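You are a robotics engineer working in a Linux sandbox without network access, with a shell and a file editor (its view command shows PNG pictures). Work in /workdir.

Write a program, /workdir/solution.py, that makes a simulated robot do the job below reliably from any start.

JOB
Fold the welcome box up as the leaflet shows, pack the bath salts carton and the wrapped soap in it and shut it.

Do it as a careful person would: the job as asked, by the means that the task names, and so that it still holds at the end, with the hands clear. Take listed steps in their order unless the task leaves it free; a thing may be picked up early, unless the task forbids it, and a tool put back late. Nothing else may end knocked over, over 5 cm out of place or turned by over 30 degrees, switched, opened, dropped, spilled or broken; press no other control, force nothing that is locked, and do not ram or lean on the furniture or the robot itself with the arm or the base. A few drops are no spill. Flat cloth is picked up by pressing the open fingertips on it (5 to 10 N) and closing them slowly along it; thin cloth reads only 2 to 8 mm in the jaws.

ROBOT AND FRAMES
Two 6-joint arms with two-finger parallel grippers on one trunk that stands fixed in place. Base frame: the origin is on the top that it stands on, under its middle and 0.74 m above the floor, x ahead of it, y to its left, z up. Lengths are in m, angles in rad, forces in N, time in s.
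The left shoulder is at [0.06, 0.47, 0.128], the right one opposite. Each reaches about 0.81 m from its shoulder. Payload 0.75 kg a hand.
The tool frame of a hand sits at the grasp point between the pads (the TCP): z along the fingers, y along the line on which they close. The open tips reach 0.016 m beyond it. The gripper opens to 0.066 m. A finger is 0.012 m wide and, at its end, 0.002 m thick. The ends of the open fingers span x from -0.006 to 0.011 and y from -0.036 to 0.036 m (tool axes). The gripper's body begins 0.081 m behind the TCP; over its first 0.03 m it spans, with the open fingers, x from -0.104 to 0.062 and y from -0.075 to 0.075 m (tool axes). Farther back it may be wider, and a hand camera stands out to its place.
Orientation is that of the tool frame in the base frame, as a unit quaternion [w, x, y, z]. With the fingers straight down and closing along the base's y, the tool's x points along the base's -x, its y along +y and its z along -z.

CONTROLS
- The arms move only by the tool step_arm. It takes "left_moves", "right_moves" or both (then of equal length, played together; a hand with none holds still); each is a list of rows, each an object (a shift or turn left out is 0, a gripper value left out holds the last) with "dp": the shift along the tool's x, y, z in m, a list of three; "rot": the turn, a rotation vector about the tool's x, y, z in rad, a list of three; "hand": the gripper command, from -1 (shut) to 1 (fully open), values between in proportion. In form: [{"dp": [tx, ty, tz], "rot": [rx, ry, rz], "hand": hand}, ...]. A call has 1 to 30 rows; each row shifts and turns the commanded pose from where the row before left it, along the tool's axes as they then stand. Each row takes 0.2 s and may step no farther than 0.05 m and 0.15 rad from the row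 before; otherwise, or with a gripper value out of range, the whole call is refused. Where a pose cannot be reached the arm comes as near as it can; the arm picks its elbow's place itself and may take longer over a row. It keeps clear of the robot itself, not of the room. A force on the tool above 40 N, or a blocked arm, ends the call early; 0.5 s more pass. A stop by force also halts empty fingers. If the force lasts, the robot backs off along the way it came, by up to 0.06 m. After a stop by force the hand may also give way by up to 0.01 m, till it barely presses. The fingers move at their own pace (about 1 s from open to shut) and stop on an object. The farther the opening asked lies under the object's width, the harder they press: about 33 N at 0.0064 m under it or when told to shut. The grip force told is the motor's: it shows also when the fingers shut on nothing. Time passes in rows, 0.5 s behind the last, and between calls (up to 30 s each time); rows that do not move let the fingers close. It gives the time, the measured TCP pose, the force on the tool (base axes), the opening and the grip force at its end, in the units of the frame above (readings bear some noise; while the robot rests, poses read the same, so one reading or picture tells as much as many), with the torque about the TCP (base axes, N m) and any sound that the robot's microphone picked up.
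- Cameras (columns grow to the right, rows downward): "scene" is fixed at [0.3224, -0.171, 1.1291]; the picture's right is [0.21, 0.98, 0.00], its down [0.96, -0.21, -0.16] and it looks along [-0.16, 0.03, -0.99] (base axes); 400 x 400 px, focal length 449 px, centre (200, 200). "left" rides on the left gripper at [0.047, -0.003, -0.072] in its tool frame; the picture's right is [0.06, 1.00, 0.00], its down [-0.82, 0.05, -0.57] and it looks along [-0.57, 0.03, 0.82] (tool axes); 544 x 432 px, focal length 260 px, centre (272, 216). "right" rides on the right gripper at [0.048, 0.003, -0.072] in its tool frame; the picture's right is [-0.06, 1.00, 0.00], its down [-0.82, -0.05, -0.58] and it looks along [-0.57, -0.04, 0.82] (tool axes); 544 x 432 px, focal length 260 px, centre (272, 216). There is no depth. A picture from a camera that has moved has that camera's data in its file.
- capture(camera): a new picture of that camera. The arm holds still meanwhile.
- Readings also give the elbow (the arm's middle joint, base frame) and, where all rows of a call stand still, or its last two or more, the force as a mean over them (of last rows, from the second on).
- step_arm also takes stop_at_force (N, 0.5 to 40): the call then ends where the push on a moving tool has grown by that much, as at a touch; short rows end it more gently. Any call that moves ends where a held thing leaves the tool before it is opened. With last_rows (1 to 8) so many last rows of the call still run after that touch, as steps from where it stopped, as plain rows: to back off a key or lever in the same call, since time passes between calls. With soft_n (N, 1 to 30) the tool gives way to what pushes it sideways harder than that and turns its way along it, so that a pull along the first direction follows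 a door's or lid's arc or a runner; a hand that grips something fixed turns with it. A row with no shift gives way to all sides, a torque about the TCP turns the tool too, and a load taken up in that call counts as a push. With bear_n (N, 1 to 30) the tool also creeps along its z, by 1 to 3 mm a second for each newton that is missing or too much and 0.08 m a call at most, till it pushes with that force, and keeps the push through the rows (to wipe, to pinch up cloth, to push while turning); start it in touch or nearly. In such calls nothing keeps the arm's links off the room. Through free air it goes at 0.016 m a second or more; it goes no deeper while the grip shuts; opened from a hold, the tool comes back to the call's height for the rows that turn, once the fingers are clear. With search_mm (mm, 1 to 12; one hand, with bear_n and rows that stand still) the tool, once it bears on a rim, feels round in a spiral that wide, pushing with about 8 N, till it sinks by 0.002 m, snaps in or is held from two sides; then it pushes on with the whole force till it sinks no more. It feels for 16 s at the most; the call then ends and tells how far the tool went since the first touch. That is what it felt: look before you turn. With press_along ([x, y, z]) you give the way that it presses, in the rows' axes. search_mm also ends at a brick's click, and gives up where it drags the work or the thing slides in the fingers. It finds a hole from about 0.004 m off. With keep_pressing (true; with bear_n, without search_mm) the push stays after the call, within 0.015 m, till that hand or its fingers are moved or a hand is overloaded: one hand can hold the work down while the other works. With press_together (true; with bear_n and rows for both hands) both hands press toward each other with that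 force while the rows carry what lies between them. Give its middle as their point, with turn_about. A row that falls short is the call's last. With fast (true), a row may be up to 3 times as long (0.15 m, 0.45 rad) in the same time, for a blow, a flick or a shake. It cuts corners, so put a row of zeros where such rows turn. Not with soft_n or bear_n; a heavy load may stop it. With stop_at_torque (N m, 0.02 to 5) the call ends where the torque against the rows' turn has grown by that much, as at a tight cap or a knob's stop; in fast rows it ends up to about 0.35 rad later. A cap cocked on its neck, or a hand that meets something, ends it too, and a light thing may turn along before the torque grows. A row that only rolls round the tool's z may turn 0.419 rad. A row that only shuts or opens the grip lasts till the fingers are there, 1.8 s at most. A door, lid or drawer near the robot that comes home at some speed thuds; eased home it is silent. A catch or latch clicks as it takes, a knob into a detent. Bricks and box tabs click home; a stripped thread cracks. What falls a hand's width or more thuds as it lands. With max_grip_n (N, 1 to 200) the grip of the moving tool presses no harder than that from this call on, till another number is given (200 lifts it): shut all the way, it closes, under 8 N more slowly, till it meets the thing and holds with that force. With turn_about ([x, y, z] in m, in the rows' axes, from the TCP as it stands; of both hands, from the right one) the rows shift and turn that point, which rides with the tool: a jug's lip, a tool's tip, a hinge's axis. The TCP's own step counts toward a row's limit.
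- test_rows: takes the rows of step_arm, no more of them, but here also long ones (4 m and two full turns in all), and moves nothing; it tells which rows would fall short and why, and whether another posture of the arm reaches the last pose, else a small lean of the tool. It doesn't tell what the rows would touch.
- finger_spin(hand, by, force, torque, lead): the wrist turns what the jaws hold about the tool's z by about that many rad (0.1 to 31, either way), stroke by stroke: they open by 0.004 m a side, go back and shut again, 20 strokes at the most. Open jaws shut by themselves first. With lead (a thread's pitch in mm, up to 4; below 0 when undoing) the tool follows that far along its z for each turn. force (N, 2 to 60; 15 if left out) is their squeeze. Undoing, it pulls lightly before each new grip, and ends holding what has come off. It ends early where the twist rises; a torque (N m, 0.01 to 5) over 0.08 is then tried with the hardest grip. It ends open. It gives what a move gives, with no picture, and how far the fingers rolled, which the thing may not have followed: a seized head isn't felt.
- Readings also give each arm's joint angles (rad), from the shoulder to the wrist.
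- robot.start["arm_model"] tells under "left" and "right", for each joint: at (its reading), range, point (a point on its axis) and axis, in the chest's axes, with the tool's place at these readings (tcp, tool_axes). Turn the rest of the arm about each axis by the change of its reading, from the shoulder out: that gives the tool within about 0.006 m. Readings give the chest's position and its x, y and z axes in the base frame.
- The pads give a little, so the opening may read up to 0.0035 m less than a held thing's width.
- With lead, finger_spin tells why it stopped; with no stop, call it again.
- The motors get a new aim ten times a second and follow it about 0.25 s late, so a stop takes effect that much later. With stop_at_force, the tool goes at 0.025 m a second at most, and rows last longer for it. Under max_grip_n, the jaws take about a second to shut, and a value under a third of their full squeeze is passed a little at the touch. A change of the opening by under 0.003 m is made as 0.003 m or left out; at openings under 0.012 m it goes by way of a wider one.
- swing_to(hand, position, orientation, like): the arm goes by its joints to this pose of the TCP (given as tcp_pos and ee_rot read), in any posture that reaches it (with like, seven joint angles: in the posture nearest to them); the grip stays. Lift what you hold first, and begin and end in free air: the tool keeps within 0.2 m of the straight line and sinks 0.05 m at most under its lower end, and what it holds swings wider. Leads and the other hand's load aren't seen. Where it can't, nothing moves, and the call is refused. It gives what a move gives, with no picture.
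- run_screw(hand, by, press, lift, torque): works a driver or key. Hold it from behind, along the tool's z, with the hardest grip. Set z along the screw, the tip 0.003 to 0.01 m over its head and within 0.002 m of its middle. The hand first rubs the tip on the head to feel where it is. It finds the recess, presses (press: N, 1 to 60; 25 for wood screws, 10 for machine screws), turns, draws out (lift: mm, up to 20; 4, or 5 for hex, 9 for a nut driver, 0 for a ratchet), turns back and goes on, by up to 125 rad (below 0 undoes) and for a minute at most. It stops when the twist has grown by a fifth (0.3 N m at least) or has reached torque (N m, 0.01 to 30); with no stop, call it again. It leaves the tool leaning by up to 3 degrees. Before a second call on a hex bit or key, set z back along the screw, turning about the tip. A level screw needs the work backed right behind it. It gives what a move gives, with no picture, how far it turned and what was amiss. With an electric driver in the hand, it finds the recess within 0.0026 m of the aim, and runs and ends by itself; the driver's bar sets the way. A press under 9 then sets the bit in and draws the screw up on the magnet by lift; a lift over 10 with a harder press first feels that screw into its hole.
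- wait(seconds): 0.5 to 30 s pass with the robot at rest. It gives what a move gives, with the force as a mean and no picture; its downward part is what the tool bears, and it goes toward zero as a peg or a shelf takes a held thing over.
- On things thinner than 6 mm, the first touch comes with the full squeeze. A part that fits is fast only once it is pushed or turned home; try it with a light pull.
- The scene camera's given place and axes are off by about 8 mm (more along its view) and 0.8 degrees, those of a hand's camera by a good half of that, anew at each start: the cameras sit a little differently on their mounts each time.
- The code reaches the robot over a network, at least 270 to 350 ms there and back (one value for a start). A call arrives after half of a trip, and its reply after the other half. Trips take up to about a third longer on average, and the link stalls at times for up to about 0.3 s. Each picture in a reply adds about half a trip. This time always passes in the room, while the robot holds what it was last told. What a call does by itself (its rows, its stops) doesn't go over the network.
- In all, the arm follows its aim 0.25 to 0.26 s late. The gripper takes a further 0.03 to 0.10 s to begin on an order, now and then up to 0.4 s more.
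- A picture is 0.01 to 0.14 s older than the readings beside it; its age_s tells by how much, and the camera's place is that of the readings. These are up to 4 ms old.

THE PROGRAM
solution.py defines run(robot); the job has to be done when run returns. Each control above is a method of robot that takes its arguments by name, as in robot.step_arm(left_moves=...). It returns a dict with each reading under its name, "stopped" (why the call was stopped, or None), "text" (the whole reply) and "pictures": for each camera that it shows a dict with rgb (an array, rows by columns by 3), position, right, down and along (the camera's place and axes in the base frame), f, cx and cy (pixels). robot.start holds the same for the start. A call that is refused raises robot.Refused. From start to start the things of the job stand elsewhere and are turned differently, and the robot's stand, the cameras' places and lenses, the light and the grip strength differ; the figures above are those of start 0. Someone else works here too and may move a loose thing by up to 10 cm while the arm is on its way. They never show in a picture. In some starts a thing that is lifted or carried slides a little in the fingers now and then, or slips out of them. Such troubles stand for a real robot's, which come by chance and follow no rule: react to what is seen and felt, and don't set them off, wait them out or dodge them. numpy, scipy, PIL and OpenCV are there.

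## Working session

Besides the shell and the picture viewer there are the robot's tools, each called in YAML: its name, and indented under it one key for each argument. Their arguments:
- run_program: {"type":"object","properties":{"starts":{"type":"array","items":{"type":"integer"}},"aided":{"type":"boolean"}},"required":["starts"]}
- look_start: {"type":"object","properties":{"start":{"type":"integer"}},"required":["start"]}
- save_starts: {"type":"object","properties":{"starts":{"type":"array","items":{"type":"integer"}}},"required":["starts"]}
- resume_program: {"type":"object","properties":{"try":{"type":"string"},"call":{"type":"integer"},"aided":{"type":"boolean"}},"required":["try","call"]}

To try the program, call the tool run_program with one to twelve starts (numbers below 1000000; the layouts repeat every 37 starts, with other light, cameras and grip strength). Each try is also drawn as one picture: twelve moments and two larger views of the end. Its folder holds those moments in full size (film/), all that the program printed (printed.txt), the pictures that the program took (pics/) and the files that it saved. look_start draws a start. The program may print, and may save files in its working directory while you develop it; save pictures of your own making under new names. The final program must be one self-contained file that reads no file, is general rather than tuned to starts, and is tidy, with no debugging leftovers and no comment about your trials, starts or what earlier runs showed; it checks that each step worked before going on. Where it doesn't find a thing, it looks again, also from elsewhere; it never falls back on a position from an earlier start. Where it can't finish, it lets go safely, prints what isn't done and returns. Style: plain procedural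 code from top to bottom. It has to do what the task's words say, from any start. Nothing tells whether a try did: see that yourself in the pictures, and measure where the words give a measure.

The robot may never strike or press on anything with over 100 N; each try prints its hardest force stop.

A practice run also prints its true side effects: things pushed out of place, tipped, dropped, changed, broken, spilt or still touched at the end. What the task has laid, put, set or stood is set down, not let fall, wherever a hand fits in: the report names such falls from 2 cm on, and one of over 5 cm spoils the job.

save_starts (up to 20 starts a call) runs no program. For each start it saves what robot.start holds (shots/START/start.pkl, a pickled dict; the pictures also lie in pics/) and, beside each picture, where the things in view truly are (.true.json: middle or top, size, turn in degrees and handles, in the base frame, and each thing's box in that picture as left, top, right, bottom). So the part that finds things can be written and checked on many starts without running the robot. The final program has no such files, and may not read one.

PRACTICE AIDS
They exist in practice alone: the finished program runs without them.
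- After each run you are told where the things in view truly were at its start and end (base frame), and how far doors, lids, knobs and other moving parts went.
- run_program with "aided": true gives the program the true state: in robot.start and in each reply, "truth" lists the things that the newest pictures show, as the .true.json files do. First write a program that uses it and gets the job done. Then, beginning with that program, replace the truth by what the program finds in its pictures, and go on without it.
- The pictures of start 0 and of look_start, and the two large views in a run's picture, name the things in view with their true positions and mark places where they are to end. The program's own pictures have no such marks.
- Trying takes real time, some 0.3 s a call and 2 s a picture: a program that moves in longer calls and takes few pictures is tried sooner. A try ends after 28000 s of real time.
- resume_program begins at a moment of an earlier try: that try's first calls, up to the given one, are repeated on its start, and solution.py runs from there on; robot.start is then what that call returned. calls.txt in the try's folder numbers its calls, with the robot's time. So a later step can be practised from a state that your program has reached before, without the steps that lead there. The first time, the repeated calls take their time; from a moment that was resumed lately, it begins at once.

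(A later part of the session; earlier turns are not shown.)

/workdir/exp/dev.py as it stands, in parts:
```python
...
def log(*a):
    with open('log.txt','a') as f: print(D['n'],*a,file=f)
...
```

```bash
cd /workdir && cat src/vision.py src/setup.py exp/dev4.py exp/g1.py
```

```text
# ---------------------------------------------------------------- pictures

MIDDLE = (0.15, 0.0)


def camera_pose(picture):
    U, _, V = np.linalg.svd(np.c_[picture["right"], picture["down"], picture["along"]])
    return frame(U @ V, picture["position"])


def nudge(values):
    return frame(rot(values[:3]), values[3:])


def project(view, points):
    local = (points - view["T"][:3, 3]) @ view["T"][:3, :3]
    return np.clip(view["centre"] + view["f"] * local[..., :2] / np.maximum(local[..., 2:], 1e-4), -9000, 9000)


def sample(image, pixels):
    rows = pixels.reshape(-1, pixels.shape[-2], 2).astype(np.float32)
    return cv2.remap(image, rows, None, cv2.INTER_LINEAR).reshape(pixels.shape[:-1] + image.shape[2:])


def blur(image, sigma):
    return cv2.GaussianBlur(image.astype(np.float32), (0, 0), sigma)


def slopes(image):
    return cv2.Sobel(image, cv2.CV_32F, 1, 0) / 8, cv2.Sobel(image, cv2.CV_32F, 0, 1) / 8


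def clear_of_robot(view):
    """1 where the picture shows nothing of the robot itself, else 0."""
    hidden = np.zeros(view["rgb"].shape[:2], np.uint8)
    round_parts = [POST]
    for hand in HANDS:
        blocks = hand_blocks(felt_gap(hand))[len(BODY) * (hand == view["camera"]):]
        for corners in apply(true_pose(hand), block_corners(blocks)).reshape(-1, 8, 3):
            if hand == view["camera"] or apply(inv(view["T"]), corners)[:, 2].min() > 0.01:
                cv2.fillConvexPoly(hidden, cv2.convexHull(project(view, corners).astype(np.int32)), 1)
        if hand != view["camera"]:
            round_parts.append(link_balls(hand, arms[hand]["aim"]))
    for ball in np.concatenate(round_parts):
        depth = apply(inv(view["T"]), ball[:3])[2]
        if depth > 0.08:
            cv2.circle(hidden, project(view, ball[:3]).astype(int).tolist(), int(view["f"] * ball[3] / depth), 1, -1)
    return 1 - cv2.dilate(hidden, np.ones((5, 5))).astype(np.float32)


def lens_pose(view, offsets):
    camera = view["camera"]
    return forward(camera, view["joints"] + offsets[camera]) @ arms[camera]["lens"] if camera in HANDS else view["given"]


def make_view(camera, picture):
    view = {"camera": camera, "rgb": picture["rgb"], "f": picture["f"], "given": camera_pose(picture),
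            "centre": np.array([picture["cx"], picture["cy"]]) - 0.5}
    if camera in HANDS:
        view["joints"] = inverse(camera, view["given"] @ inv(arms[camera]["lens"]), arms[camera]["aim"])
    view["T"] = lens_pose(view, {hand: arms[hand]["offset"] for hand in HANDS}) @ mounts[camera]
    view["clear"] = clear_of_robot(view)
    return view


def take_view(camera):
    return make_view(camera, link["robot"].capture(camera=camera)["pictures"][camera])


def plane(centre, half, cell):
    """A square grid of points at table height."""
    steps = np.arange(-half, half, cell)
    return np.dstack(np.meshgrid(centre[0] + steps, centre[1] + steps, 0.0, indexing="ij"))


def colours(view):
    """Which pixels show what, judged by their tint and brightness against the wooden top."""
    if "colours" not in view:
        r, g, b = np.log(blur(view["rgb"], 0.7) + 2).transpose(2, 0, 1)
        tone = np.dstack([r - g, g - b, g])
        pixels = project(view, plane(MIDDLE, 0.45, 0.008))
        seen = sample(tone, pixels)[sample(view["clear"], pixels) > 0.99]
        wood = np.median(seen[seen[:, 0] > np.percentile(seen[:, 0], 95) - 0.12], 0) if len(seen) else 0
        red, yellow, light = (tone - wood).transpose(2, 0, 1)
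        masks = {"wood": (red > -0.11) & (abs(yellow) < 0.25),
                 "card": (abs(red + 0.21) < 0.1) & (abs(yellow + 0.22) < 0.16) & (light > 0.45),
                 "paper": (red < -0.12) & (yellow < 0) & (light > 0.5),
                 "bath salts carton": (yellow - red < -0.5) & (light > -1),
                 "wrapped soap": (yellow - 2 * red > 0.7) & (red < -0.2) & (light > -1.5)}
        view["colours"] = {name: mask * view["clear"] for name, mask in masks.items()}
    return view["colours"]


def share(views, colour, points):
    """How much of the views that see each point show this colour there."""
    pixels = [project(view, points) for view in views]
    seen = sum(sample(view["clear"], at) for view, at in zip(views, pixels))
    return sum(sample(colours(view)[colour], at) for view, at in zip(views, pixels)) / np.maximum(seen, 1)


def on_table(x, y, yaw):
    return frame(rz(yaw), (x, y, 0))


def yaw_of(T):
    return np.arctan2(T[1, 0], T[0, 0])


def placed(poses, points):
    """The points as they lie at each of the poses (x, y, yaw)."""
    c, s = np.cos(poses[:, 2:]), np.sin(poses[:, 2:])
    x, y, z = points.T
    return np.dstack([poses[:, :1] + c * x - s * y, poses[:, 1:2] + s * x + c * y, z + 0 * c])


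def search(score, centre, half, step, rounds):
    """The best of a grid of values round a centre, and of ever finer grids round that."""
    best, half, step = np.array([centre, half, step], float)
    for _ in range(rounds):
        axes = [c + s * np.arange(-round(h / s), round(h / s) + 1) for c, h, s in zip(best, half, step)]
        grid = np.stack(np.meshgrid(*axes), -1).reshape(-1, len(best))
        scores = np.concatenate([score(part) for part in np.array_split(grid, len(grid) // 1000 + 1)])
        best, half, step = grid[scores.argmax()], np.minimum(half, step), step / 2
    return best, scores.max()


# ---------------------------------------------------------------- finding things on the table

def on_blank(points):
    return np.any([inside(panel["outline"], points) for panel in PANELS.values()], 0)


OUTWARD = np.cross(EDGES["along"], EZ)
FREE_EDGE = ~EDGES["creased"] & ~np.any([inside(panel["outline"], EDGES["place"] + 0.003 * OUTWARD) & (EDGES["panel"] != k)
                                         for k, panel in enumerate(PANELS.values())], 0)


def find_blank(views, centre, half):
    """Where the flat blank's shape best covers card and leaves out wood."""
    border = (EDGES["place"] + 0.014 * OUTWARD)[::8]
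    border = border[~on_blank(border)]
    within = (EDGES["place"] - 0.014 * OUTWARD)[FREE_EDGE][::7]
    cell, grid = 0.005, plane(MIDDLE, 0.75, 0.005)
    card = blur(share(views, "card", grid) - share(views, "wood", grid), 1.5).T.copy()
    weights = np.r_[np.full(len(within), 0.5 / len(within)), np.full(len(border), -0.5 / len(border))]

    def score(poses):
        return sample(card, (placed(poses, np.r_[within, border]) - grid[0, 0])[..., :2] / cell) @ weights

    pose, fit = search(score, centre, half, (0.016, 0.016, 0.1), 4)
    return on_table(*pose), fit


def leaflet_points(across, up):
    """Points on the face of the standing leaflet, from the middle of its foot."""
    return np.array([(0.0965 * v, 0.21 * u, 0.265 * v) for u in across for v in up])


def find_leaflet(views, facing):
    face = leaflet_points(np.linspace(-0.95, 0.95, 11), (0.025, 0.25, 0.5, 0.75, 0.97))
    beside = np.r_[leaflet_points((-1.06, 1.06), np.linspace(0.05, 0.95, 7)), leaflet_points(np.linspace(-1, 1, 9), [1.05])]
    before = leaflet_points(np.linspace(-1, 1, 13), [0]) - 0.012 * EX

    def score(poses):
        return ((share(views, "paper", placed(poses, face)) - share(views, "wood", placed(poses, face))).mean(1)
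                - 0.7 * share(views, "paper", placed(poses, beside)).mean(1)
                + 0.5 * share(views, "wood", placed(poses, before)).mean(1))

    pose, _ = search(score, (MIDDLE[0] + 0.33 * np.cos(facing), 0, facing), (0.2, 0.42, 0.35), (0.02, 0.03, 0.117), 4)
    return on_table(*pose)


def find_table_edge(views, facing):
    """The x of the table's free edge."""
    band = np.array([(x, y, 0) for x in (0.002, 0.006, 0.012, 0.02) for y in np.arange(-0.35, 0.36, 0.01)])

    def score(poses):
        return (share(views, "wood", placed(poses, band)) - share(views, "wood", placed(poses, -band))).mean(1)

    pose, fit = search(score, (MIDDLE[0] - 0.3 * np.cos(facing), 0, facing), (0.25, 0, 0), (0.004, 1, 1), 3)
    if fit < 0.1:
        raise Trouble("the table's edge is not in sight")
    return pose[0]


def blobs(views, colour, centre, half, cell, height):
    """Patches of a colour that stand on the table, largest first: area, pose, length and width."""
    grid = plane(centre, half, cell)
    mask = np.minimum(share(views, colour, grid), share(views, colour, grid + height * EZ)) > 0.45
    mask = cv2.morphologyEx(mask.astype(np.uint8), cv2.MORPH_CLOSE, np.ones((int(0.004 / cell) * 2 + 1,) * 2))
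    found = []
    for outline in cv2.findContours(mask.T.copy(), cv2.RETR_EXTERNAL, cv2.CHAIN_APPROX_SIMPLE)[0]:
        middle, sides, turn = cv2.minAreaRect(outline)
        pose = on_table(*grid[0, 0, :2] + cell * np.array(middle), np.radians(turn + 90 * (sides[1] > sides[0])))
        found.append((cv2.contourArea(outline) * cell ** 2, pose, (np.sort(sides)[::-1] + 1) * cell))
    return sorted(found, key=lambda blob: -blob[0])


# ---------------------------------------------------------------- calibrating on the flat blank

def twist(T):
    return np.r_[rotvec(T[:3, :3]), T[:3, 3]]


def normals_in(view, points, along):
    pixels = project(view, points)
    run = project(view, points + 1e-4 * along) - pixels
    return pixels, run[..., ::-1] * [-1, 1] / (np.linalg.norm(run, axis=-1, keepdims=True) + 1e-12)


def fit_outline(view, box):
    """The camera's pose over the flat blank, from its outline, and a weight that tells how sure it is."""
    rgb = blur(view["rgb"], 0.8)
    grey = rgb[..., 1:].mean(2)
    bright, slope = np.percentile(grey, 97), np.dstack(slopes(grey))
    robot = (rgb[..., 0] < 0.5 * bright) & (rgb[..., 0] < 1.3 * rgb[..., 2] + 4)
    robot = cv2.dilate(cv2.morphologyEx(robot.astype(np.uint8), cv2.MORPH_OPEN, np.ones((7, 7))), np.ones((9, 9)))
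    usable = np.pad(1 - robot[3:-3, 3:-3], 3).astype(np.float32)
    points, along = EDGES["place"][FREE_EDGE] + EZ * CARD / 2, EDGES["along"][FREE_EDGE]
    first = inv(box) @ view["T"]
    view = dict(view, T=first)
    stay = np.diag([0.06 ** -2] * 3 + [0.02 ** -2] * 3)
    for reach in (14, 14, 10, 7, 5, 3, 3, 2, 2)[4 * (view["camera"] == "scene"):]:
        pixels, normal = normals_in(view, points, along)
        steps, rows = np.arange(-reach, reach + 0.1, 0.5), np.arange(len(points))
        across = pixels[:, None] + normal[:, None] * steps[:, None]
        drop, free = -(sample(slope, across) * normal[:, None]).sum(2), sample(usable, across)
        peak = (drop * free * np.exp(-0.5 * (steps / reach) ** 2)).argmax(1).clip(1, len(steps) - 2)
        for _ in range(2):
            peak = (peak - 1 + drop[rows[:, None], peak[:, None] + [-1, 0, 1]].argmax(1)).clip(1, len(steps) - 2)
        a, b, c = (drop[rows, peak + k] for k in (-1, 0, 1))
        good = (b > 0.025 * bright) & (free[rows, peak] > 0.99) & (b >= np.maximum(a, c))
        miss = (steps[peak] + 0.25 * (a - c) / np.minimum(a - 2 * b + c, -1e-6))[good]
        local, normal = apply(inv(view["T"]), points[good]), normal[good]
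        pull = view["f"] / local[:, 2:] * np.c_[normal, -(normal * local[:, :2]).sum(1) / local[:, 2]]
        J, change = np.c_[np.cross(pull, local), -pull], np.zeros(6)
        for _ in range(4):
            weighted = J.T / (2 + 2 * ((miss - J @ change) / (0.3 * reach)) ** 2) ** 2
            change = np.linalg.solve(weighted @ J + stay, weighted @ miss + stay @ twist(inv(view["T"]) @ first))
        view["T"] = view["T"] @ nudge(change)
    doubt = np.linalg.inv(weighted @ J + np.eye(6)) + np.diag([0.002 ** 2] * 3 + [0.0005 ** 2] * 3)
    return view["T"], np.linalg.cholesky(np.linalg.inv(doubt)).T * ((abs(miss - J @ change) < 0.7).sum() > 70)


def calibrate(views, fits):
    """Find the joints' offsets, the cameras' mounts and the blank's place; gives each view's misfit."""
    cameras, box = list(mounts), world["box"]
    spread = np.r_[[0.04] * 12, ([0.008] * 3 + [0.005] * 3) * 2, [0.015] * 3, [0.012] * 3, 0.05, 0.05, 0.1]

    def unpack(values):
        return (dict(zip(HANDS, values[:12].reshape(2, 6))), dict(zip(cameras, map(nudge, values[12:30].reshape(3, 6)))),
                box @ on_table(*values[30:]))

    def misfits(values):
        offsets, mounted, blank = unpack(values)
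        return np.array([weight @ twist(inv(blank @ T) @ lens_pose(view, offsets) @ mounted[view["camera"]])
                         for view, (T, weight) in zip(views, fits)])

    values, trust = np.zeros(33), np.ones((len(views), 1))
    for scale in (100, 30, 10, 5, 5, 5):
        miss = misfits(values)
        J = np.array([((misfits(values + 1e-6 * step) - miss) * trust).ravel() / 1e-6 for step in np.eye(33)])
        values = values - np.linalg.solve(J @ J.T + np.diag(spread ** -2), J @ (miss * trust).ravel() + values / spread ** 2)
        sizes = np.linalg.norm(misfits(values), axis=1)
        trust = 1 / np.hypot(1, sizes[:, None] / scale)
    offsets, mounted, world["box"] = unpack(values)
    mounts.update(mounted)
    for hand in HANDS:
        arms[hand]["aim"] = arms[hand]["aim"] + offsets[hand] - arms[hand]["offset"]
        arms[hand]["offset"] = offsets[hand]
    for view in views:
        view["T"] = lens_pose(view, offsets) @ mounts[view["camera"]]
    return np.where([weight.any() for _, weight in fits], sizes, np.inf)


def viewpoints(hand, count):
    """Postures, as unlike as can be, from which the hand's camera sees the blank."""
    random, found = np.random.default_rng(1), []
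    things, card = surroundings(hand), box_points(world["box"], world["angles"])[::5]
    for _ in range(500):
        target = apply(world["box"], random.uniform((-0.09, -0.03, 0), (0.09, 0.12, 0)))
        z = unit([*random.uniform(-1.2, 1.2, 2), -1])
        T = tool_pose(target - z * random.uniform(0.13, 0.3), z, random.normal(size=3)) @ frame(ry(0.15))
        found += [Q[0] for Q, room in joint_paths(hand, [T])
                  if room > 0.1 and abs(Q[0, [0, 3]]).max() < 1.7 and clearance(hand, Q[0], FULL_GAP, things, card) > 0.058]
    if len(found) < count:
        raise Trouble("no room to look at the blank")
    chosen = [min(found, key=lambda q: abs(q - REST[hand]).sum())]
    while len(chosen) < count:
        scale = np.array([2, 2, 2, 1, 1.5, 0.6])
        chosen.append(found[cdist(found * scale, chosen * scale).min(1).argmax()])
    return chosen[:1] + sorted(chosen[1:], key=lambda q: q[5])


# ---------------------------------------------------------------- getting ready

def raise_arms(robot):
    link.update(robot=robot, reply=robot.start)
    for hand in HANDS:
        take_up_pose(hand)
        arms[hand]["lens"] = inv(read_pose(robot.start, hand)) @ camera_pose(robot.start["pictures"][hand])
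    for hand in HANDS:
        move(hand, [shifted(aim(hand), z=max(0.36 - aim(hand)[2, 3], 0))], 0.035)
        swing(hand, REST[hand])


def overview():
    for hand in HANDS:
        travel(hand, REST[hand], FULL_GAP)
    return [take_view(camera) for camera in mounts]


def note_leaflet(views):
    face = leaflet_points(np.linspace(-1, 1, 15), np.linspace(0, 1, 11))
    world["leaflet"] = find_leaflet(views, world["facing"])
    world["clutter"] = balls(apply(world["leaflet"], face), 0.008)


def get_ready():
    """Find the blank, calibrate both arms on it, and find what else is on the table."""
    views = overview()
    world["box"], fit = find_blank(views, (*MIDDLE, 0), (0.3, 0.4, np.pi))
    if fit < 0.2:
        raise Trouble("the flat box is not in sight")
    world["facing"] = 0.0 if world["box"][0, 1] > 0 else np.pi
    note_leaflet(views)
    for hand in HANDS:
        for q in viewpoints(hand, 8):
            travel(hand, q)
            views.append(take_view(hand))
        rest(hand)
    near = (*world["box"][:2, 3], yaw_of(world["box"]))
    calibrate(views, [fit_outline(view, find_blank([view], near, (0.08, 0.08, 0.2))[0]) for view in views])
    misfit = calibrate(views, [fit_outline(view, world["box"]) for view in views])
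    return misfit


# ================= dev harness
import pickle,time,traceback,sys
np.set_printoptions(precision=3,suppress=True,linewidth=200,legacy='1.25')
LOG=[];D={'n':0,'truth':{},'pics':0}
def log(*a):
    with open('log.txt','a') as f: print(D['n'],*a,file=f)
TN={'front':'front wall','back':'back wall','lid':'lid','tuck':'tuck flap'}
for s_,n_ in (('+','right'),('-','left')):
    TN.update({'front ear'+s_:n_+' front ear','back ear'+s_:n_+' back ear','wing'+s_:n_+' lid wing','outer'+s_:n_+' outer wall','rim'+s_:n_+' wall top','inner'+s_:n_+' inner wall'})
def note(r):
    for t in r.get('truth',[]) or []: D['truth'][t['name'].replace('welcome box ','')]=dict(t,n=D['n'])
def snapshot(): return pickle.loads(pickle.dumps({'world':world,'arms':arms,'mounts':mounts}))
class Proxy:
    def __init__(s,robot): s.r=robot;s.Refused=robot.Refused;s.start=robot.start;note(robot.start)
    def __getattr__(s,name):
        def call(**kw):
            try: r=getattr(s.r,name)(**kw)
            except s.Refused as e: D['n']+=1;log('REFUSED',name,str(e)[:100]);raise
            D['n']+=1
            if name=='capture':
                note(r);cam=kw['camera'];pic=r['pictures'][cam];D['pics']+=1
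                LOG.append({'kind':'pic','tag':D.get('tag',''),'n':D['n'],'cam':cam,'pic':dict(pic,rgb=cv2.imencode('.jpg',pic['rgb'],[1,96,cv2.IMWRITE_JPEG_SAMPLING_FACTOR,cv2.IMWRITE_JPEG_SAMPLING_FACTOR_444])[1].ravel()),'truth':r.get('truth'),'r':{k:v for k,v in link['reply'].items() if k not in('pictures','truth')},**snapshot()})
            else:
                extra=[l for l in r['text'].split('\n') if not l.startswith(('left_','right_','chest','time','left joints','right joints','stops so far'))]
                if extra: log('  !',[e[:90] for e in extra])
                for h in HANDS:
                    if (h+'_moves' in kw or kw.get('hand')==h) and np.linalg.norm(np.array(r[h+'_contact_force'])+arms[h]['push'])>14: log('  FORCE',h,r[h+'_contact_force'])
                LOG.append({'kind':'move','n':D['n'],'name':name,'r':{k:v for k,v in r.items() if k not in('pictures','truth','text')},'aim':{h:arms[h].get('aim') for h in HANDS}})
            return r
        return call
def where(): return ' '.join(f.name for f in traceback.extract_tb(sys.exc_info()[2]))+' '+repr(sys.exc_info()[1])
def run(robot):
    open('log.txt','w').close();robot=Proxy(robot)
    try:
        raise_arms(robot);m=get_ready();b=D['truth']['welcome box']
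        log(m.round(1),((world['box'][:2,3]-b['centre'][:2])*1000).round(1),*[np.degrees(arms[h]['offset']).round(1) for h in HANDS],round(time.process_time()))
    except Exception: log(traceback.format_exc()[-600:])
    finally: pickle.dump(LOG,open('log.pkl','wb'))
```

```bash
cd /workdir && cat exp/steps0.py exp/f5.py
```

```text
def grasp(x,y,heading,flip):
    z=np.array([cos(heading),sin(heading),0])
    return tool_pose([x,y,CARD/2],z,flip*np.cross(EZ,z))
def held(panel,G,state): return state[0]@panel_frames(state[1])[panel]@G
def folded(**a): return dict(world['angles'],**a)
def sweep(a,b,step=6): return np.linspace(a,b,int(abs(b-a)/step)+2)
def side_of(h): return int(np.sign(apply(inv(world['box']),SHOULDER[h])[0]))
def plan_pinch(h,panel,grasps,states,gap,back=0.05):
    fr=[s[0]@panel_frames(s[1])[panel] for s in states];opts=[]
    for cost,x,y,hd in grasps:
        for f in (1,-1):
            G=grasp(x,y,hd,f);opts.append((cost,[drawn_back(fr[0]@G,back)]+[F@G for F in fr]+[drawn_back(fr[-1]@G,back)],(G,x,y,hd,f)))
    sc,q,lab=best_way(h,opts,[box_points(*t) for t in states[:1]+states],gap)
    if q is None: raise Trouble('no grasp '+panel)
    log('plan',h,panel,round(sc,2),lab[1:],q);return q,lab[0]
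def pinch(h,panel,grasps,states,gap,back=0.05):
    q,G=plan_pinch(h,panel,grasps,states,gap,back);travel(h,q,gap);move(h,[held(panel,G,states[0])]);set_gap(h,0);rep(h,'pinch')
    if felt_gap(h)<0.0004: raise Trouble('empty')
    return G
def lead(h,panel,G,states,push=None):
    move(h,[held(panel,G,s) for s in states],push=push);world['box'],world['angles']=states[-1][0],dict(states[-1][1])
def let_go(h,gap=0.03,back=0.05):
    if arms[h]['push'].any(): move(h,[aim(h)],push=np.zeros(3))
    set_gap(h,gap);move(h,[drawn_back(aim(h),back)])
HEEL=np.array([0.0085,0,0.016])
def slide(h,spot,d):
    p=apply(world['box'],[*spot,CARD]);u=unit((SHOULDER[h]-p)*[1,1,0]);T=tool_pose(p,-EZ*cos(35)-u*sin(35),u,HEEL)
    travel(h,inverse(h,shifted(T,z=0.05)),0.002);press_on(h,T,13);move(h,[shifted(aim(h),*d)],0.012);rep(h,'slid');lift_off(h)
def hold(h,spot,ln=30,F=8):
    p=apply(world['box'],[*spot,CARD]);u=unit((SHOULDER[h]-p)*[1,1,0]);T=tool_pose(p,-EZ*cos(ln)-u*sin(ln),u,HEEL)
    travel(h,inverse(h,shifted(T,z=0.07)),0.002);press_on(h,T,F)
def set_after(bend): return 0.59*bend
def pitched(B,pitch,height=0): return shifted(B@turn_about(PANELS['front']['pivot'],EX,np.radians(pitch)),z=height)

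def tipped(B,f): return B@turn_about(PANELS['back']['pivot'],EX,-np.radians(f))
def leaning(place,s,lean,azimuth,roll=0,point=TIP):
    out=np.array([s*cos(azimuth),sin(azimuth),0]);z=-out*sin(lean)-EZ*cos(lean)
    return tool_pose(place,z,rot(z*np.radians(s*roll))@(out*cos(lean)-EZ*sin(lean)),point)
def hold_down(h,spots,azimuths,states,extra=np.zeros((0,3)),F=8):
    s=side_of(h);B=world['box'];card=np.concatenate([box_points(*t) for t in states]+[extra])
    opts=[(0.05*k,[shifted(T,z=0.05),T],(T,spot,az,ln,ro)) for k,spot in enumerate(spots) for az in azimuths for ln in (20,30,40,52) for ro in (0,75) for T in [B@leaning([s*spot[0],spot[1],CARD],s,ln,az,ro,HEEL)]]
    sc,q,lab=best_way(h,opts,[box_points(*states[0]),card],0.002)
    if q is None: raise Trouble('no hold')
    log('hold',h,round(sc,2),lab[1:]);travel(h,q,0.002);press_on(h,lab[0],F)
def push_path(panel,spot,s,angles,start,end,turned=None):
    out=[]
    for a,o in zip(angles,np.linspace(start,end,len(angles))):
        F=panel_frames(folded(**{turned or panel:a}))[panel];T=leaning(apply(F,[*spot,0]),s,*o);n=-F[:3,2]
        out.append(world['box']@shifted(T,*n*(abs(n@T[:3,:2])@[0.0085,0.003])))
    return out
def push_fold(h,panel,spot,a0,a1,ways,turned=None,lead=12,force=0):
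    s=side_of(h);name=turned or panel;A=[*sweep(a0-lead,a1,8),*sweep(a1-8,set_after(a1)-15,8)];opts=[]
    for k,(o0,o1) in enumerate(ways):
        n=len(sweep(a0-lead,a1,8));P=push_path(panel,spot,s,A[:n],o0,o1,turned);P+=[T for T,a in zip(P[-2::-1],A[n-2::-1]) if a>max(set_after(a1)-22,a0-lead-1)]
        P=[drawn_back(P[0],0.05)]+P+[drawn_back(P[-1],0.06)];opts.append((0.03*k,P,(P,o0,o1)))
    now=[a0]+[max(a,a0) for a in A[:n]]+[max(a,set_after(a1)) for a in A[n-2::-1]]
    sc,q,lab=best_way(h,opts,[box_points(world['box'],folded(**{name:a})) for a in now],0.002)
    if q is None: raise Trouble('no push '+panel)
    log('push',h,panel,round(sc,2),lab[1:]);travel(h,q,0.002);P=lab[0];move(h,P[1:n+1],0.025)
    if force:
        f0=felt_force(h)[2]
        for a in range(a1+2,a1+22,2):
            move(h,push_path(panel,spot,s,[a],lab[2],lab[2]));log('  a',a,round(felt_force(h)[2]-f0,1))
            if felt_force(h)[2]-f0>force: break
    link['robot'].wait(seconds=3);see('max',HANDS,False);move(h,P[n+1:],0.025);world['angles'][name]=set_after(a1);set_gap(h,0.05);see('set',[h])
def rolled(B,s,a): return B@turn_about(np.array([s*0.0857,0,0]),s*EY,np.radians(a))
def side_pose(s,u,z,lean,gap,y=-13):
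    zz=np.array([-s*sin(lean),0.2,-cos(lean)]);out=np.array([s*cos(lean),0,-sin(lean)])
    return tool_pose(np.array([s*u,y,z])/1000+out*gap/2000,zz,EY)
ROLL_OVER=[(235,50,45,2),(215,12,45,2),(167,9,45,2),(160,32,45,2),(146,53,45,2),(126,70,42,2),(105,82,38,2),(90,92,33,28),(80,100,27,55),(66,96,22,55),(53,87,18,55),(44,73,15,58),(41,58,13,58),(42,45,12,53),(46,33,11,44),(59,24,8,30),(76,21,3,12)]
def dwell(t=3): link['reply']=link['robot'].wait(seconds=t)
def front_ear(h):
    s=side_of(h);e='front ear'+'+-'[s<0];B=world['box'];w=world['angles']['front'];a0=world['angles'][e]
    St=[(B,folded(**{e:a,'front':np.interp(a,[a0,30],[w,82])})) for a in sweep(a0,147,10)]
    Bk=[(B,folded(**{e:a,'front':np.interp(a,[88,147],[91,82])})) for a in sweep(137,88,10)]
    G=pinch(h,e,[(abs(al)*0.01,s*0.12,-0.083,90+s*al) for al in range(-10,30,10)],St+Bk,0.035)
    lead(h,e,G,St);dwell(2);see('max',[h],False);lead(h,e,G,Bk);let_go(h);see('set',[h])
def side_wall(g,watch=True):
    h=other(g);s=side_of(g);B=world['box'];sn='+-'[s<0]
    panel='back ear'+'+-'[s>0];grasps=[(abs(al-40)*0.01,-s*0.115,0.085,-90+s*al) for al in range(30,50,5)];a0=world['angles']
    Up=[(B,folded(**{'back':t,panel:np.interp(t,[a0['back'],92],[a0[panel],90])})) for t in sweep(a0['back'],91.5)];St=[(rolled(B,-s,a),Up[-1][1]) for a in (0,5,10,15)]
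    G=pinch(h,panel,grasps,Up+St,0.035)
    lead(h,panel,G,Up);bear(h,7);rep(h,'up');see('up',[h])
    if world['angles']['lid']>-8:
        Ls=[(B,folded(lid=t)) for t in sweep(world['angles']['lid'],-35)]
        Gt=pinch(g,'tuck',[(abs(al-40)*0.01,s*0.04,0.255,-90-s*al) for al in range(20,80,10)],Ls,0.05)
        lead(g,'tuck',Gt,Ls);dwell(2);lead(g,'tuck',Gt,Ls[-4:-3]);let_go(g);see('lid back',[g])
    St=[(b,folded()) for b,a in St]
    lead(h,panel,G,St);rep(h,'rolled')
    P=[B@side_pose(s,*r) for r in ROLL_OVER]
    sc,q,_=best_way(g,[(0,P[:6],0)],[box_points(*St[0])],0.03);log('side',sc,q)
    travel(g,q,0.002);move(g,P[1:3]);lead(h,panel,G,St[::-1]);rep(h,'unrolled');see('under',[h],False)
    for k in range(3,len(P)):
        for n in range(3):
            try: move(g,[P[k]],0.008,gap=ROLL_OVER[k][3]/1000 if k>6 else None);break
            except Trouble as e:
                if 'left the tool' not in str(e): raise
        if watch and k>=12 and k%2==0: rep(g,str(k));see('k%d'%k,[g],False)
    move(g,[B@side_pose(s,83.3,19,0,0)])
    for gp in (0.007,0.004,0): set_gap(g,gp);rep(g,'shut');see('shut',[g],False)
    set_gap(g,0.04);see('opened',[g],False);move(g,[drawn_back(aim(g),0.07)]);let_go(h,0.04,0.07)
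    see('side done')
def bear(h,force):
    free=felt_force(h)[2];move(h,[aim(h)],push=-force*EZ)
    for _ in range(3):
        missing=force-(felt_force(h)[2]-free)
        if missing<1.5: break
        move(h,[aim(h)],push=arms[h]['push']-0.7*missing*EZ)
def main():
    h='left';s=1;g=other(h)
    B=world['box'];S0=[(B,folded(front=t)) for t in sweep(20,90)]
    F=frame(rz(np.radians(90)),[0.345,0.0,0])
    St=[(tipped(F,f),folded(back=f,front=np.interp(f,[0,100,140],[90,90,120])-f)) for f in np.arange(0,141,5)]
    G=pinch(h,'front',[(abs(al)*0.003,s*0.045,-0.093,90+s*al) for al in range(-20,70,10)],S0[::2]+St[::2],0.066)
    lead(h,'front',G,S0+St[:1]);see('at F',[h])
    hold_down(g,[(0.06,0.104),(0.06,0.125)],(15,30,45),St[:21:4],np.concatenate([apply(held('front',G,t),block_corners(BODY)) for t in St[:21:4]]))
    lead(h,'front',G,St[:10]);rep(h);see('45',[h],False)
    lead(h,'front',G,St[10:21]);rep(h);see('100',['scene',h,g],False);move(g,[drawn_back(aim(g),0.1)],push=np.zeros(3));rest(g);see('free',[g],False)
    lead(h,'front',G,St[21:]);rep(h);see('140',['scene',h,g],False)
    lead(h,'front',G,[(b,dict(a,back=max(a['back'],79))) for b,a in St[::-1]]);rep(h);see('down',HANDS,False)
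    Z=frame(rz(np.radians(90)),[0.26,0,0]);lead(h,'front',G,[(Z,folded())]+[(Z,folded(front=t)) for t in [*sweep(90,120),*sweep(120,60)]]);let_go(h);rest(h);see('station')
    hold_down(g,[(0.165,-0.02)],(0,-25),[(world['box'],folded())])
    push_fold(h,'front',(s*0.035,-0.102),world['angles']['front'],146,[((45,-70),(30,-30)),((45,-50),(30,-10))],lead=20)
    push_fold(h,'front ear+',(s*0.123,-0.078),0,150,[((30,a),(33,b)) for a in (-30,0) for b in (0,-15)],lead=25)
    push_fold(h,'back ear+',(s*0.123,0.076),0,152,[((45,a),(45,b)) for a in (15,0,-15) for b in (-20,-40,-55)],lead=25)
    rest(h);lift_off(g);rest(g);see('half')
    h,g,s=g,h,-s
    hold_down(g,[(0.125,0.0)],(0,-25),[(world['box'],folded())])
    push_fold(h,'front ear-',(s*0.123,-0.078),0,150,[((30,a),(33,b)) for a in (-30,0) for b in (0,-15)],lead=25)
    push_fold(h,'back ear-',(s*0.123,0.076),0,152,[((45,a),(45,b)) for a in (15,0,-15) for b in (-20,-40,-55)],lead=25)
    rest(h);lift_off(g);rest(g);see('ears')
```

```bash
cd /workdir && cat exp/steps1.py; cat lib.py data.py; cat tc2.py; cat show.py lg.sh
```

```text
def roll_over(g,h,panel,G,watch=False):
    s=side_of(g);B=world['box'];sn='+-'[s<0]
    St=[(rolled(B,-s,a),folded()) for a in (0,5,10,15)]
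    lead(h,panel,G,St);rep(h,'rolled')
    P=[B@side_pose(s,*r) for r in ROLL_OVER]
    sc,q,_=best_way(g,[(0,P[:6],0)],[box_points(*St[0])],0.03);log('side',sc,q)
    travel(g,q,0.002);move(g,P[1:3]);lead(h,panel,G,St[::-1]);rep(h,'unrolled');see('under',[h],False)
    for k in range(3,len(P)):
        for n in range(3):
            try: move(g,[P[k]],0.008,gap=ROLL_OVER[k][3]/1000 if k>6 else None);break
            except Trouble as e:
                if 'left the tool' not in str(e): raise
        if watch and k>=12 and k%2==0: rep(g,str(k));see('k%d'%k,[g],False)
    T=B@side_pose(s,83.3,22,0,0);move(g,[T])
    for gp in (0.008,0.0045): set_gap(g,gp);rep(g,'shut');see('shut',[g],False)
    move(g,[shifted(T,z=-0.014)],0.002);rep(g,'down');see('down',[g],False)
    move(g,[true_pose(g)]);set_gap(g,0.04);see('opened',[g],False);move(g,[drawn_back(aim(g),0.07)])
    set_gap(g,0.0);press_on(g,B@side_pose(s,83.3,59,0,0,y=0),8);c=link['clicks']
    for _ in range(6):
        move(g,[aim(g)],push=arms[g]['push']-3*EZ);rep(g,'press')
        if link['clicks']>=c+2: break
    lift_off(g);let_go(h,0.04,0.07);set_gap(g,FULL_GAP);see('side done')
def second_wall(g):
    h=other(g);s=side_of(g);B=world['box'];panel='outer'+'+-'[s>0]
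    St=[(rolled(B,-s,a),folded()) for a in (0,5,10,15)]
    T=B@side_pose(-s,83.3,28,0,0,y=0);G=inv(B)@T
    sc,q,_=best_way(h,[(0,[drawn_back(T,0.06)]+[b@G for b,a in St],0)],[box_points(*t) for t in St[:1]+St],0.04);log('holder',sc,q)
    travel(h,q,0.04);move(h,[T]);set_gap(h,0);rep(h,'pinch');bear(h,7)
    roll_over(g,h,'floor',G,True)
def true_item(n):
    t=D['truth'][n];return frame(rz(np.radians(t['yaw'])),t['centre'])
def pack(name,x):
    B=world['box'];I=world['items'].pop(name);size=ITEMS[name];best=(-np.inf,None,None);card=[box_points(B,folded())]
    for h in HANDS:
        opts=[]
        for turn in (90,-90):
            goal=B@frame(rz(np.radians(turn)),[x,0.004,CARD+size[2]/2])
            for lean in (8,16,24):
                for f in (1,-1):
                    G=tool_pose([0,0,0.0045-size[2]/2],[sin(lean)*np.sign(turn),0,-cos(lean)],f*EX)
                    opts.append((lean*0.004,[shifted(I@G,z=0.05),I@G,shifted(I@G,z=0.1),shifted(goal@G,z=0.1),goal@G],(h,G,goal,turn,lean,f)))
        w=best_way(h,opts,card,FULL_GAP)
        if w[0]>best[0]: best=w
    sc,q,(h,G,goal,*lab)=best;log('pack',h,sc,lab)
    travel(h,q,FULL_GAP);move(h,[I@G]);f0=felt_force(h);set_gap(h,size[1]-0.004);rep(h,'grip');move(h,[shifted(I@G,z=0.11)]);rep(h,'lifted')
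    arms[h]['loaded']=True;travel(h,inverse(h,shifted(goal@G,z=0.1),arms[h]['aim']));arms[h]['loaded']=False;see('over',[h]);move(h,[shifted(goal@G,z=0.01)]);move(h,[goal@G],0.003);rep(h,'down')
    set_gap(h,size[1]+0.007);move(h,[shifted(goal@G,z=0.09)]);see('packed',[h]);log(apply(inv(B),true_item(name)[:3,3]));rest(h)
def hold_wall(h,y=-0.025,lean=30):
    s=side_of(h);B=world['box'];T=B@tool_pose([s*0.0833,y,0.032],[0,sin(lean),-cos(lean)],EY)
    sc,q,_=best_way(h,[(0,[drawn_back(T,0.06),T],0)],[box_points(B,folded())],0.04);log('holder',sc,q)
    travel(h,q,0.04);move(h,[T]);set_gap(h,0);rep(h,'pinch');bear(h,6)
def wing(g,top=148):
    s=side_of(g);e='wing'+'+-'[s<0];B=world['box'];t0=world['angles']['tuck'];l0=world['angles']['lid']
    St=[(B,folded(**{e:a,'tuck':t0-35*(a>115),'lid':np.interp(a,[20,90],[l0,-8])})) for a in [*sweep(world['angles'][e],top,10)]]
    Bk=[(B,folded(**{e:a,'tuck':t0-35*(a>115),'lid':-8})) for a in sweep(top-10,90,10)]
    G=pinch(g,e,[(abs(al-30)*0.01,s*0.11,0.192,-90-s*al) for al in range(10,50,10)],St+Bk,0.04)
    lead(g,e,G,St);dwell(2);see('max',[g],False);rep(g);lead(g,e,G,Bk);let_go(g);see('set',[g])
def tuck(g,top=125):
    s=side_of(g);B=world['box'];l0=world['angles']['lid']
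    St=[(B,folded(tuck=a,lid=np.interp(a,[0,top],[l0,-25]))) for a in sweep(world['angles']['tuck'],top,10)]
    Bk=[(B,folded(tuck=a,lid=np.interp(a,[75,top],[15,-25]))) for a in sweep(top-10,75,10)]
    G=pinch(g,'tuck',[(abs(al-40)*0.01,s*0.015,0.257,-90-s*al) for al in range(20,60,10)],St+Bk,0.04)
    lead(g,'tuck',G,St);dwell(2);see('max',[g],False);rep(g);lead(g,'tuck',G,Bk);let_go(g);see('set',[g])
def wedge(s,L,t,a,b,f,side=10,extra=0):
    F=panel_frames(folded(lid=L,tuck=t));P1=apply(F['lid'],[0,0.2226-a,0]);P2=apply(F['tuck'],[0,0.2226+b,0])
    u=unit(P1-P2);P2=P2-extra*u;z=np.cross(u,EX);z=z*cos(side)-s*EX*sin(side)
    return world['box']@tool_pose((P1+P2)/2,z,f*EX),np.linalg.norm(P1-P2)
def hold_rim(h):
    s=side_of(h);B=world['box']
    opts=[(0.01*abs(ln-45),[drawn_back(T,0.05),T],(T,ln,f)) for ln in (38,45,52) for f in (1,-1) for T in [B@tool_pose([s*0.084,-0.01,0.0585],[-s*sin(ln),0,-cos(ln)],f*EY)]]
    sc,q,lab=best_way(h,opts,[box_points(B,folded())],0.0);log('rim',sc,lab[1:])
    travel(h,q,0.0);press_on(h,lab[0],7);rep(h,'rim')

def lid_tip(s,L,a,f,side,gap,lean):
    P=apply(panel_frames(folded(lid=L))['lid'],[0,0.2226-a,0]);u=np.array([0,cos(lean),-sin(lean)])
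    return world['box']@tool_pose(P-u*gap/2,np.cross(u,EX)*cos(side)-s*EX*sin(side),f*EX),gap
def lid_path(s,f,side):
    L0,t0=world['angles']['lid'],world['angles']['tuck']
    K1=[(L,t0) for L in sweep(L0-4,52,14)];K2=[(52,t0),(52,90),(55,112),(62,114),(67,112),(71,104)];K3=[(74,98),(80,95),(85,92),(88,90),(90,90),(91.5,90)]
    return K1+K2+K3,[lid_tip(s,L,0.014,f,side,0.066,8) for L,t in K1]+[wedge(s,L,t,0.03,0.03,f,side) for L,t in K2]+[lid_tip(s,L,0.025,f,side,0.05,0) for L,t in K3]
def close_lid(g):
    s=side_of(g);B=world['box'];opts=[]
    for f in (1,-1):
        for side in (8,16,24):
            K,P=lid_path(s,f,side);opts.append((side*0.005,[drawn_back(P[0][0],0.06)]+[T for T,_ in P],(f,side)))
    sc,q,lab=best_way(g,opts,[box_points(B,folded(lid=L,tuck=t)) for L,t in K[:1]+K],0.05);log('wedge',sc,lab,q)
    travel(g,q,0.066)
    for k,(T,gp) in zip(*lid_path(s,*lab)):
        for n in range(3):
            try: move(g,[T],0.008,gap=gp);break
            except Trouble as e:
                if 'left the tool' not in str(e): raise
        rep(g,str(np.round(k)));see('w',[g],False)
def follow(g,P,step=0.008):
    for T,gp in P:
        for n in range(3):
            try: move(g,[T],step,gap=gp);break
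            except Trouble as e:
                if 'left the tool' not in str(e): raise
def squeeze_wing(g,top=169):
    s=side_of(g);e='wing'+'+-'[s<0];B=world['box'];F=B@panel_frames(folded())['lid'];w0=world['angles'][e];W=sweep(w0-12,top,14);b=0.032;opts=[]
    for be in (15,25,35):
        for f in (1,-1):
            P=[]
            for w in W:
                rear=np.interp(w,[100,150],[0.014,0]);gap=b*sin(w)+CARD+rear
                P.append((F@tool_pose([s*(0.0775+b*cos(w)),0.174,gap/2-rear],[-s*cos(be),-sin(be),0],f*EY),gap))
            opts.append((abs(be-25)*0.01,[drawn_back(P[0][0],0.04)]+[T for T,_ in P],(P,be,f)))
    sc,q,lab=best_way(g,opts,[box_points(B,folded())],0.05);log('squeeze',sc,lab[1:],q)
    travel(g,q,0.05);follow(g,lab[0]);dwell(2);rep(g);see('max',[g],False);follow(g,lab[0][-2:0:-1]);move(g,[drawn_back(aim(g),0.05)]);see('set',[g])
from data import *
import time,sys
for f in ['src/kin.py','src/model.py','src/motion.py','src/vision.py','src/track.py','src/setup.py','src/steps.py','exp/dev4.py']:
    try: exec(open(f).read())
    except FileNotFoundError: pass
log=print
def pics(run): return [l for l in pickle.load(open(glob.glob('runs/'+run+'*')[0]+'/log.pkl','rb')) if l['kind']=='pic']
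def restore(l,cal=None):
    cal=cal or l
    for h in HANDS:
        arms[h].update(l['arms'][h]);arms[h]['offset']=cal['arms'][h]['offset'];arms[h]['lens']=cal['arms'][h]['lens']
    mounts.update(cal['mounts']);link['reply']=l['r'];world.update(pickle.loads(pickle.dumps(l['world'])))
    v=make_view(l['cam'],dict(l['pic'],rgb=cv2.imdecode(l['pic']['rgb'],1)));v['truth']={t['name'].replace('welcome box ',''):t for t in l['truth'] or []};return v
import pickle,json,glob,numpy as np,cv2
def start(s): return pickle.load(open(f'shots/{s}/start.pkl','rb'))
def truth(s):
    T={}
    for f in glob.glob(f'shots/{s}/pics/*.true.json'):
        for t in json.load(open(f))['things']: T[t['name']]=t
    return T
def sheet(ims,cols,name='v/a.png'):
    ims=list(ims)
    while len(ims)%cols: ims.append(ims[0]*0)
    cv2.imwrite(name,np.vstack([np.hstack(ims[r:r+cols]) for r in range(0,len(ims),cols)])[...,::-1])
exec(open('lib.py').read())
from scipy.optimize import least_squares
for s in (1,3,9,12,30,33):
    L=[l for l in pickle.load(open('runs/054_start%d/log.pkl'%s,'rb')) if l['kind']=='pic'];cal=pickle.load(open('runs/054_start%d/cal.pkl'%s,'rb'))
    V=[restore(l,cal) for l in L];B=cal['world']['box'];F=[fit_outline(v,B) for v in V];b=truth(s)['welcome box'];B=frame(B[:3,:3],[*b['centre'][:2],0])
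    for h in HANDS:
        O=[(v,T,w) for v,(T,w) in zip(V,F) if v['camera']==h];print(s,h[0],end='')
        for mode in (0,1,2):
            def fw(q,x):
                global FOREARM,UPPER_ARM
                FOREARM=0.3+(mode==2)*x[16];UPPER_ARM=np.array([0.05955,0,0.3+(mode==2)*x[17]]);T=forward(h,q+x[:6]);FOREARM=0.3;UPPER_ARM=np.array([0.05955,0,0.3])
                return shifted(turn_about(SHOULDER[h]*[1,1,0],[x[16],x[17],0],mode==1)@T,*x[12:15])
            def res(x): return np.concatenate([3*w@twist(inv(B@on_table(0,0,x[15])@T)@fw(v['joints'],x)@arms[h]['lens']@nudge(x[6:12])) for v,T,w in O]+[x/np.r_[[.04]*6,[.008]*3,[.005]*3,[.02]*3,.005,[.01]*2]])
            r=least_squares(res,np.zeros(18));sd=np.sqrt(np.diag(np.linalg.inv(r.jac.T@r.jac)))
            print(' |',mode,'cost %.0f'%(2*r.cost),end='')
            if mode==0: print(' base',(r.x[12:15]*1000).round(1),end='')
            else: print((r.x[14:18][[0,2,3]]*1000).round(1),(sd[16:]*1000).round(1),end='')
        print()
import sys,pickle,glob,numpy as np,cv2
# show.py RUN cols scale idx...
d=sorted(glob.glob('runs/*'))[-1] if sys.argv[1]=='l' else glob.glob('runs/%03d_*'%int(sys.argv[1]))[0]
L=[l for l in pickle.load(open(d+'/log.pkl','rb')) if l['kind']=='pic']
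cols=int(sys.argv[2]);sc=float(sys.argv[3]);idx=[]
for a in sys.argv[4:]:
    if ':' in a: idx+=list(range(len(L)))[slice(*[int(x) if x else None for x in a.split(':')])]
    else: idx.append(int(a))
idx=[i for i in idx if i<len(L)] or range(len(L));ims=[]
for i in idx:
    l=L[i];im=l['pic']['rgb']
    if im.ndim==1: im=cv2.imdecode(im,1)
    if l['cam']!='scene': im=im[::-1,::-1]
    c=np.zeros((432,544,3),np.uint8);c[:im.shape[0],:im.shape[1]]=(255*(im/255.)**0.75).astype(np.uint8)
    c=cv2.resize(c,None,fx=sc,fy=sc,interpolation=cv2.INTER_AREA if sc<1 else cv2.INTER_CUBIC)
    cv2.putText(c,f"{i} {l['cam'][0]} {l['tag']}",(3,14),0,0.5,(255,255,0),1);ims.append(c)
while len(ims)%cols: ims.append(ims[0]*0)
cv2.imwrite('v/a.png',np.vstack([np.hstack(ims[r:r+cols]) for r in range(0,len(ims),cols)])[...,::-1])
#!/bin/bash
d=$(ls -d runs/* | tail -1); echo $d; sed -E 's/ (fear|bear|outer|rim|inner)[+-]=(8[4-9]|9[0-6])//g' $d/log.txt | cut -c1-200 | head -${1:-70}; tail -5 $d/printed.txt
```

```bash
cd /workdir && ls runs | tr '\n' ' '; python3 - <<'E'
import pickle,glob
for r in range(31,54):
    for d in glob.glob('runs/%03d_*'%r):
        try: L=[l for l in pickle.load(open(d+'/log.pkl','rb')) if l['kind']=='pic']
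        except Exception as e: print(d,e);continue
        print(r,len(L),' '.join('%d%s:%s'%(i,l['cam'][0],l['tag']) for i,l in enumerate(L) if l['cam']=='scene'))
print(L[0].keys(), L[0]['pic'].keys())
E
cat exp/dev.py
```

```text
002_start1 004_start12 005_start12 006_start12 007_start12 008_start12 008_start17 009_start0 010_start12 011_start12 012_start12 013_start12 014_start12 015_start12 016_start12 017_start12 018_start12 019_start12 020_start12 021_start12 022_start12 023_start12 024_start12 025_start12 026_start12 027_start12 028_start12 029_start12 030_start12 031_start12 032_start12 033_start12 034_start12 035_start12 036_start12 037_start12 038_start12 039_start12 040_start12 041_start12 042_start12 043_start12 044_start12 045_start12 046_start12 047_start12 048_start12 049_start12 050_start12 051_start12 052_start12 053_start12 054_start1 054_start12 054_start3 054_start30 054_start33 054_start9 31 8 0s:start 7s:abort
32 40 0s:start 5s:100 9s:140
33 13 0s:start
34 15 0s:start
35 6 0s:start 5s:abort
36 8 0s:start 3s:back up 7s:abort
37 21 0s:start
38 32 0s:start
39 20 0s:start 19s:abort
40 15 0s:start
41 14 0s:start
42 9 0s:start 8s:abort
43 16 0s:start
44 17 0s:start
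45 8 0s:start
46 13 0s:start
47 16 0s:start 13s:tray
48 8 0s:start 7s:abort
49 6 0s:start 5s:abort
50 16 0s:start 13s:creased
51 6 0s:start 5s:abort
52 21 0s:start 20s:abort
53 31 0s:start 30s:end
dict_keys(['kind', 'tag', 'n', 'cam', 'pic', 'truth', 'r', 'world', 'arms']) dict_keys(['position', 'right', 'down', 'along', 'f', 'cx', 'cy', 'age_s', 'rgb'])


# ================= dev harness
import pickle,time,traceback,sys
np.set_printoptions(precision=3,suppress=True,linewidth=200,legacy='1.25')
LOG=[];D={'n':0,'truth':{},'pics':0}
def log(*a):
    with open('log.txt','a') as f: print(D['n'],*a,file=f)
TN={'front':'front wall','back':'back wall','lid':'lid','tuck':'tuck flap'}
for s_,n_ in (('+','right'),('-','left')):
    TN.update({'front ear'+s_:n_+' front ear','back ear'+s_:n_+' back ear','wing'+s_:n_+' lid wing','outer'+s_:n_+' outer wall','rim'+s_:n_+' wall top','inner'+s_:n_+' inner wall'})
def note(r):
    for t in r.get('truth',[]) or []: D['truth'][t['name'].replace('welcome box ','')]=dict(t,n=D['n'])
class Proxy:
    def __init__(s,robot): s.r=robot;s.Refused=robot.Refused;s.start=robot.start;note(robot.start)
    def __getattr__(s,name):
        def call(**kw):
            try: r=getattr(s.r,name)(**kw)
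            except s.Refused as e: D['n']+=1;log('REFUSED',name,str(e)[:200]);raise
            D['n']+=1
            if name=='capture':
                note(r);cam=kw['camera'];pic=r['pictures'][cam];D['pics']+=1
                LOG.append({'kind':'pic','tag':D.get('tag',''),'n':D['n'],'cam':cam,'pic':dict(pic,rgb=cv2.imencode('.jpg',pic['rgb'],[1,97])[1].ravel()),'truth':r.get('truth'),'r':{k:v for k,v in link['reply'].items() if k not in('pictures','truth')},'world':pickle.loads(pickle.dumps({k:world[k] for k in ('box','angles','items')})),'arms':pickle.loads(pickle.dumps({h:{k:v for k,v in arms[h].items() if k!='views'} for h in HANDS}))})
            else:
                extra=[l for l in r['text'].split('\n') if not l.startswith(('left_','right_','chest','time','left joints','right joints','stops so far'))]
                if extra: log('  !',[e[:160] for e in extra])
                for h in HANDS:
                    if (h+'_moves' in kw or kw.get('hand')==h) and np.linalg.norm(np.array(r[h+'_contact_force'])+arms[h]['push'])>13: log('  FORCE',h,r[h+'_contact_force'])
                LOG.append({'kind':'move','n':D['n'],'name':name,'r':{k:v for k,v in r.items() if k not in('pictures','truth','text')},'aim':{h:arms[h].get('aim') for h in HANDS}})
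            return r
        return call
def true_box():
    b=D['truth']['welcome box'];return frame(rz(np.radians(b['yaw'])),[b['centre'][0],b['centre'][1],0])
def true_angles(since=0): return {k:D['truth'][v]['now'] for k,v in TN.items() if v in D['truth'] and D['truth'][v]['n']>=since}
def see(tag,cams=HANDS,take=True):
    D['tag']=tag;n=D['n']+1
    for c in cams: link['robot'].capture(camera=c)
    b=D['truth']['welcome box']
    log(' see',D['pics']-1,tag,' '.join('%s=%.0f'%(k.replace('front ','f').replace('back ','b'),v) for k,v in true_angles(n).items() if abs(v)>1),b['centre'],b['yaw'],b['tilt'])
    if take: world['box']=true_box();world['angles'].update(true_angles(n))
def rep(h,tag=''):
    Bi=inv(world['box']);T=true_pose(h)
    log(tag,h[0],'tip',(apply(Bi@T,TIP)*1000).round(1),'err',(Bi[:3,:3]@(apply(T,TIP)-apply(aim(h),TIP))*1000).round(1),'%.1fdeg'%np.degrees(np.linalg.norm(rotvec(T[:3,:3]@aim(h)[:3,:3].T))),'F',(Bi[:3,:3]@felt_force(h)).round(0),'gap',round(felt_gap(h)*1000,1),link['reply'][h+'_grasp_force'])
CAL12={'left':np.radians([-1.76,0.29,0.21,4.13,-0.9,1.13]),'right':np.radians([-0.33,-0.05,0.13,0.56,0.01,0.89])}
def run(robot):
    open('log.txt','w').close();robot=Proxy(robot);link['robot']=robot
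    link['reply']=robot.start if 'left_tcp_pos' in robot.start else robot.wait(seconds=0.5)
    for h in HANDS: arms[h]['offset']=CAL12[h];take_up_pose(h);arms[h]['gap']=felt_gap(h)
    world['table']=(-0.4,0.37)
    try:
        for h in HANDS: swing(h,arms[h]['aim'])
        see('start',['scene','left','right']);main()
    except Exception: log([(f.name,f.lineno) for f in traceback.extract_tb(sys.exc_info()[2])],repr(sys.exc_info()[1]));see('abort',['left','right','scene'])
    finally: pickle.dump(LOG,open('log.pkl','wb'))
```

```bash
cd /workdir && python3 - <<'E'
import pickle,glob,cv2,numpy as np
ims=[]
for r,idx in ((33,(0,1,2)),(41,(0,1,2)),(47,(13,14,15)),(50,(13,14,15))):
    L=[l for l in pickle.load(open(glob.glob('runs/%03d_*'%r)[0]+'/log.pkl','rb')) if l['kind']=='pic']
    for i in idx:
        l=L[i];im=l['pic']['rgb']
        if im.ndim==1: im=cv2.imdecode(im,1)
        c=np.zeros((432,544,3),np.uint8);c[:im.shape[0],:im.shape[1]]=im;ims.append(c)
cv2.imwrite('v/a.png',np.vstack([np.hstack(ims[r:r+3]) for r in range(0,len(ims),3)])[...,::-1])
E
```

```text
(no output)
```

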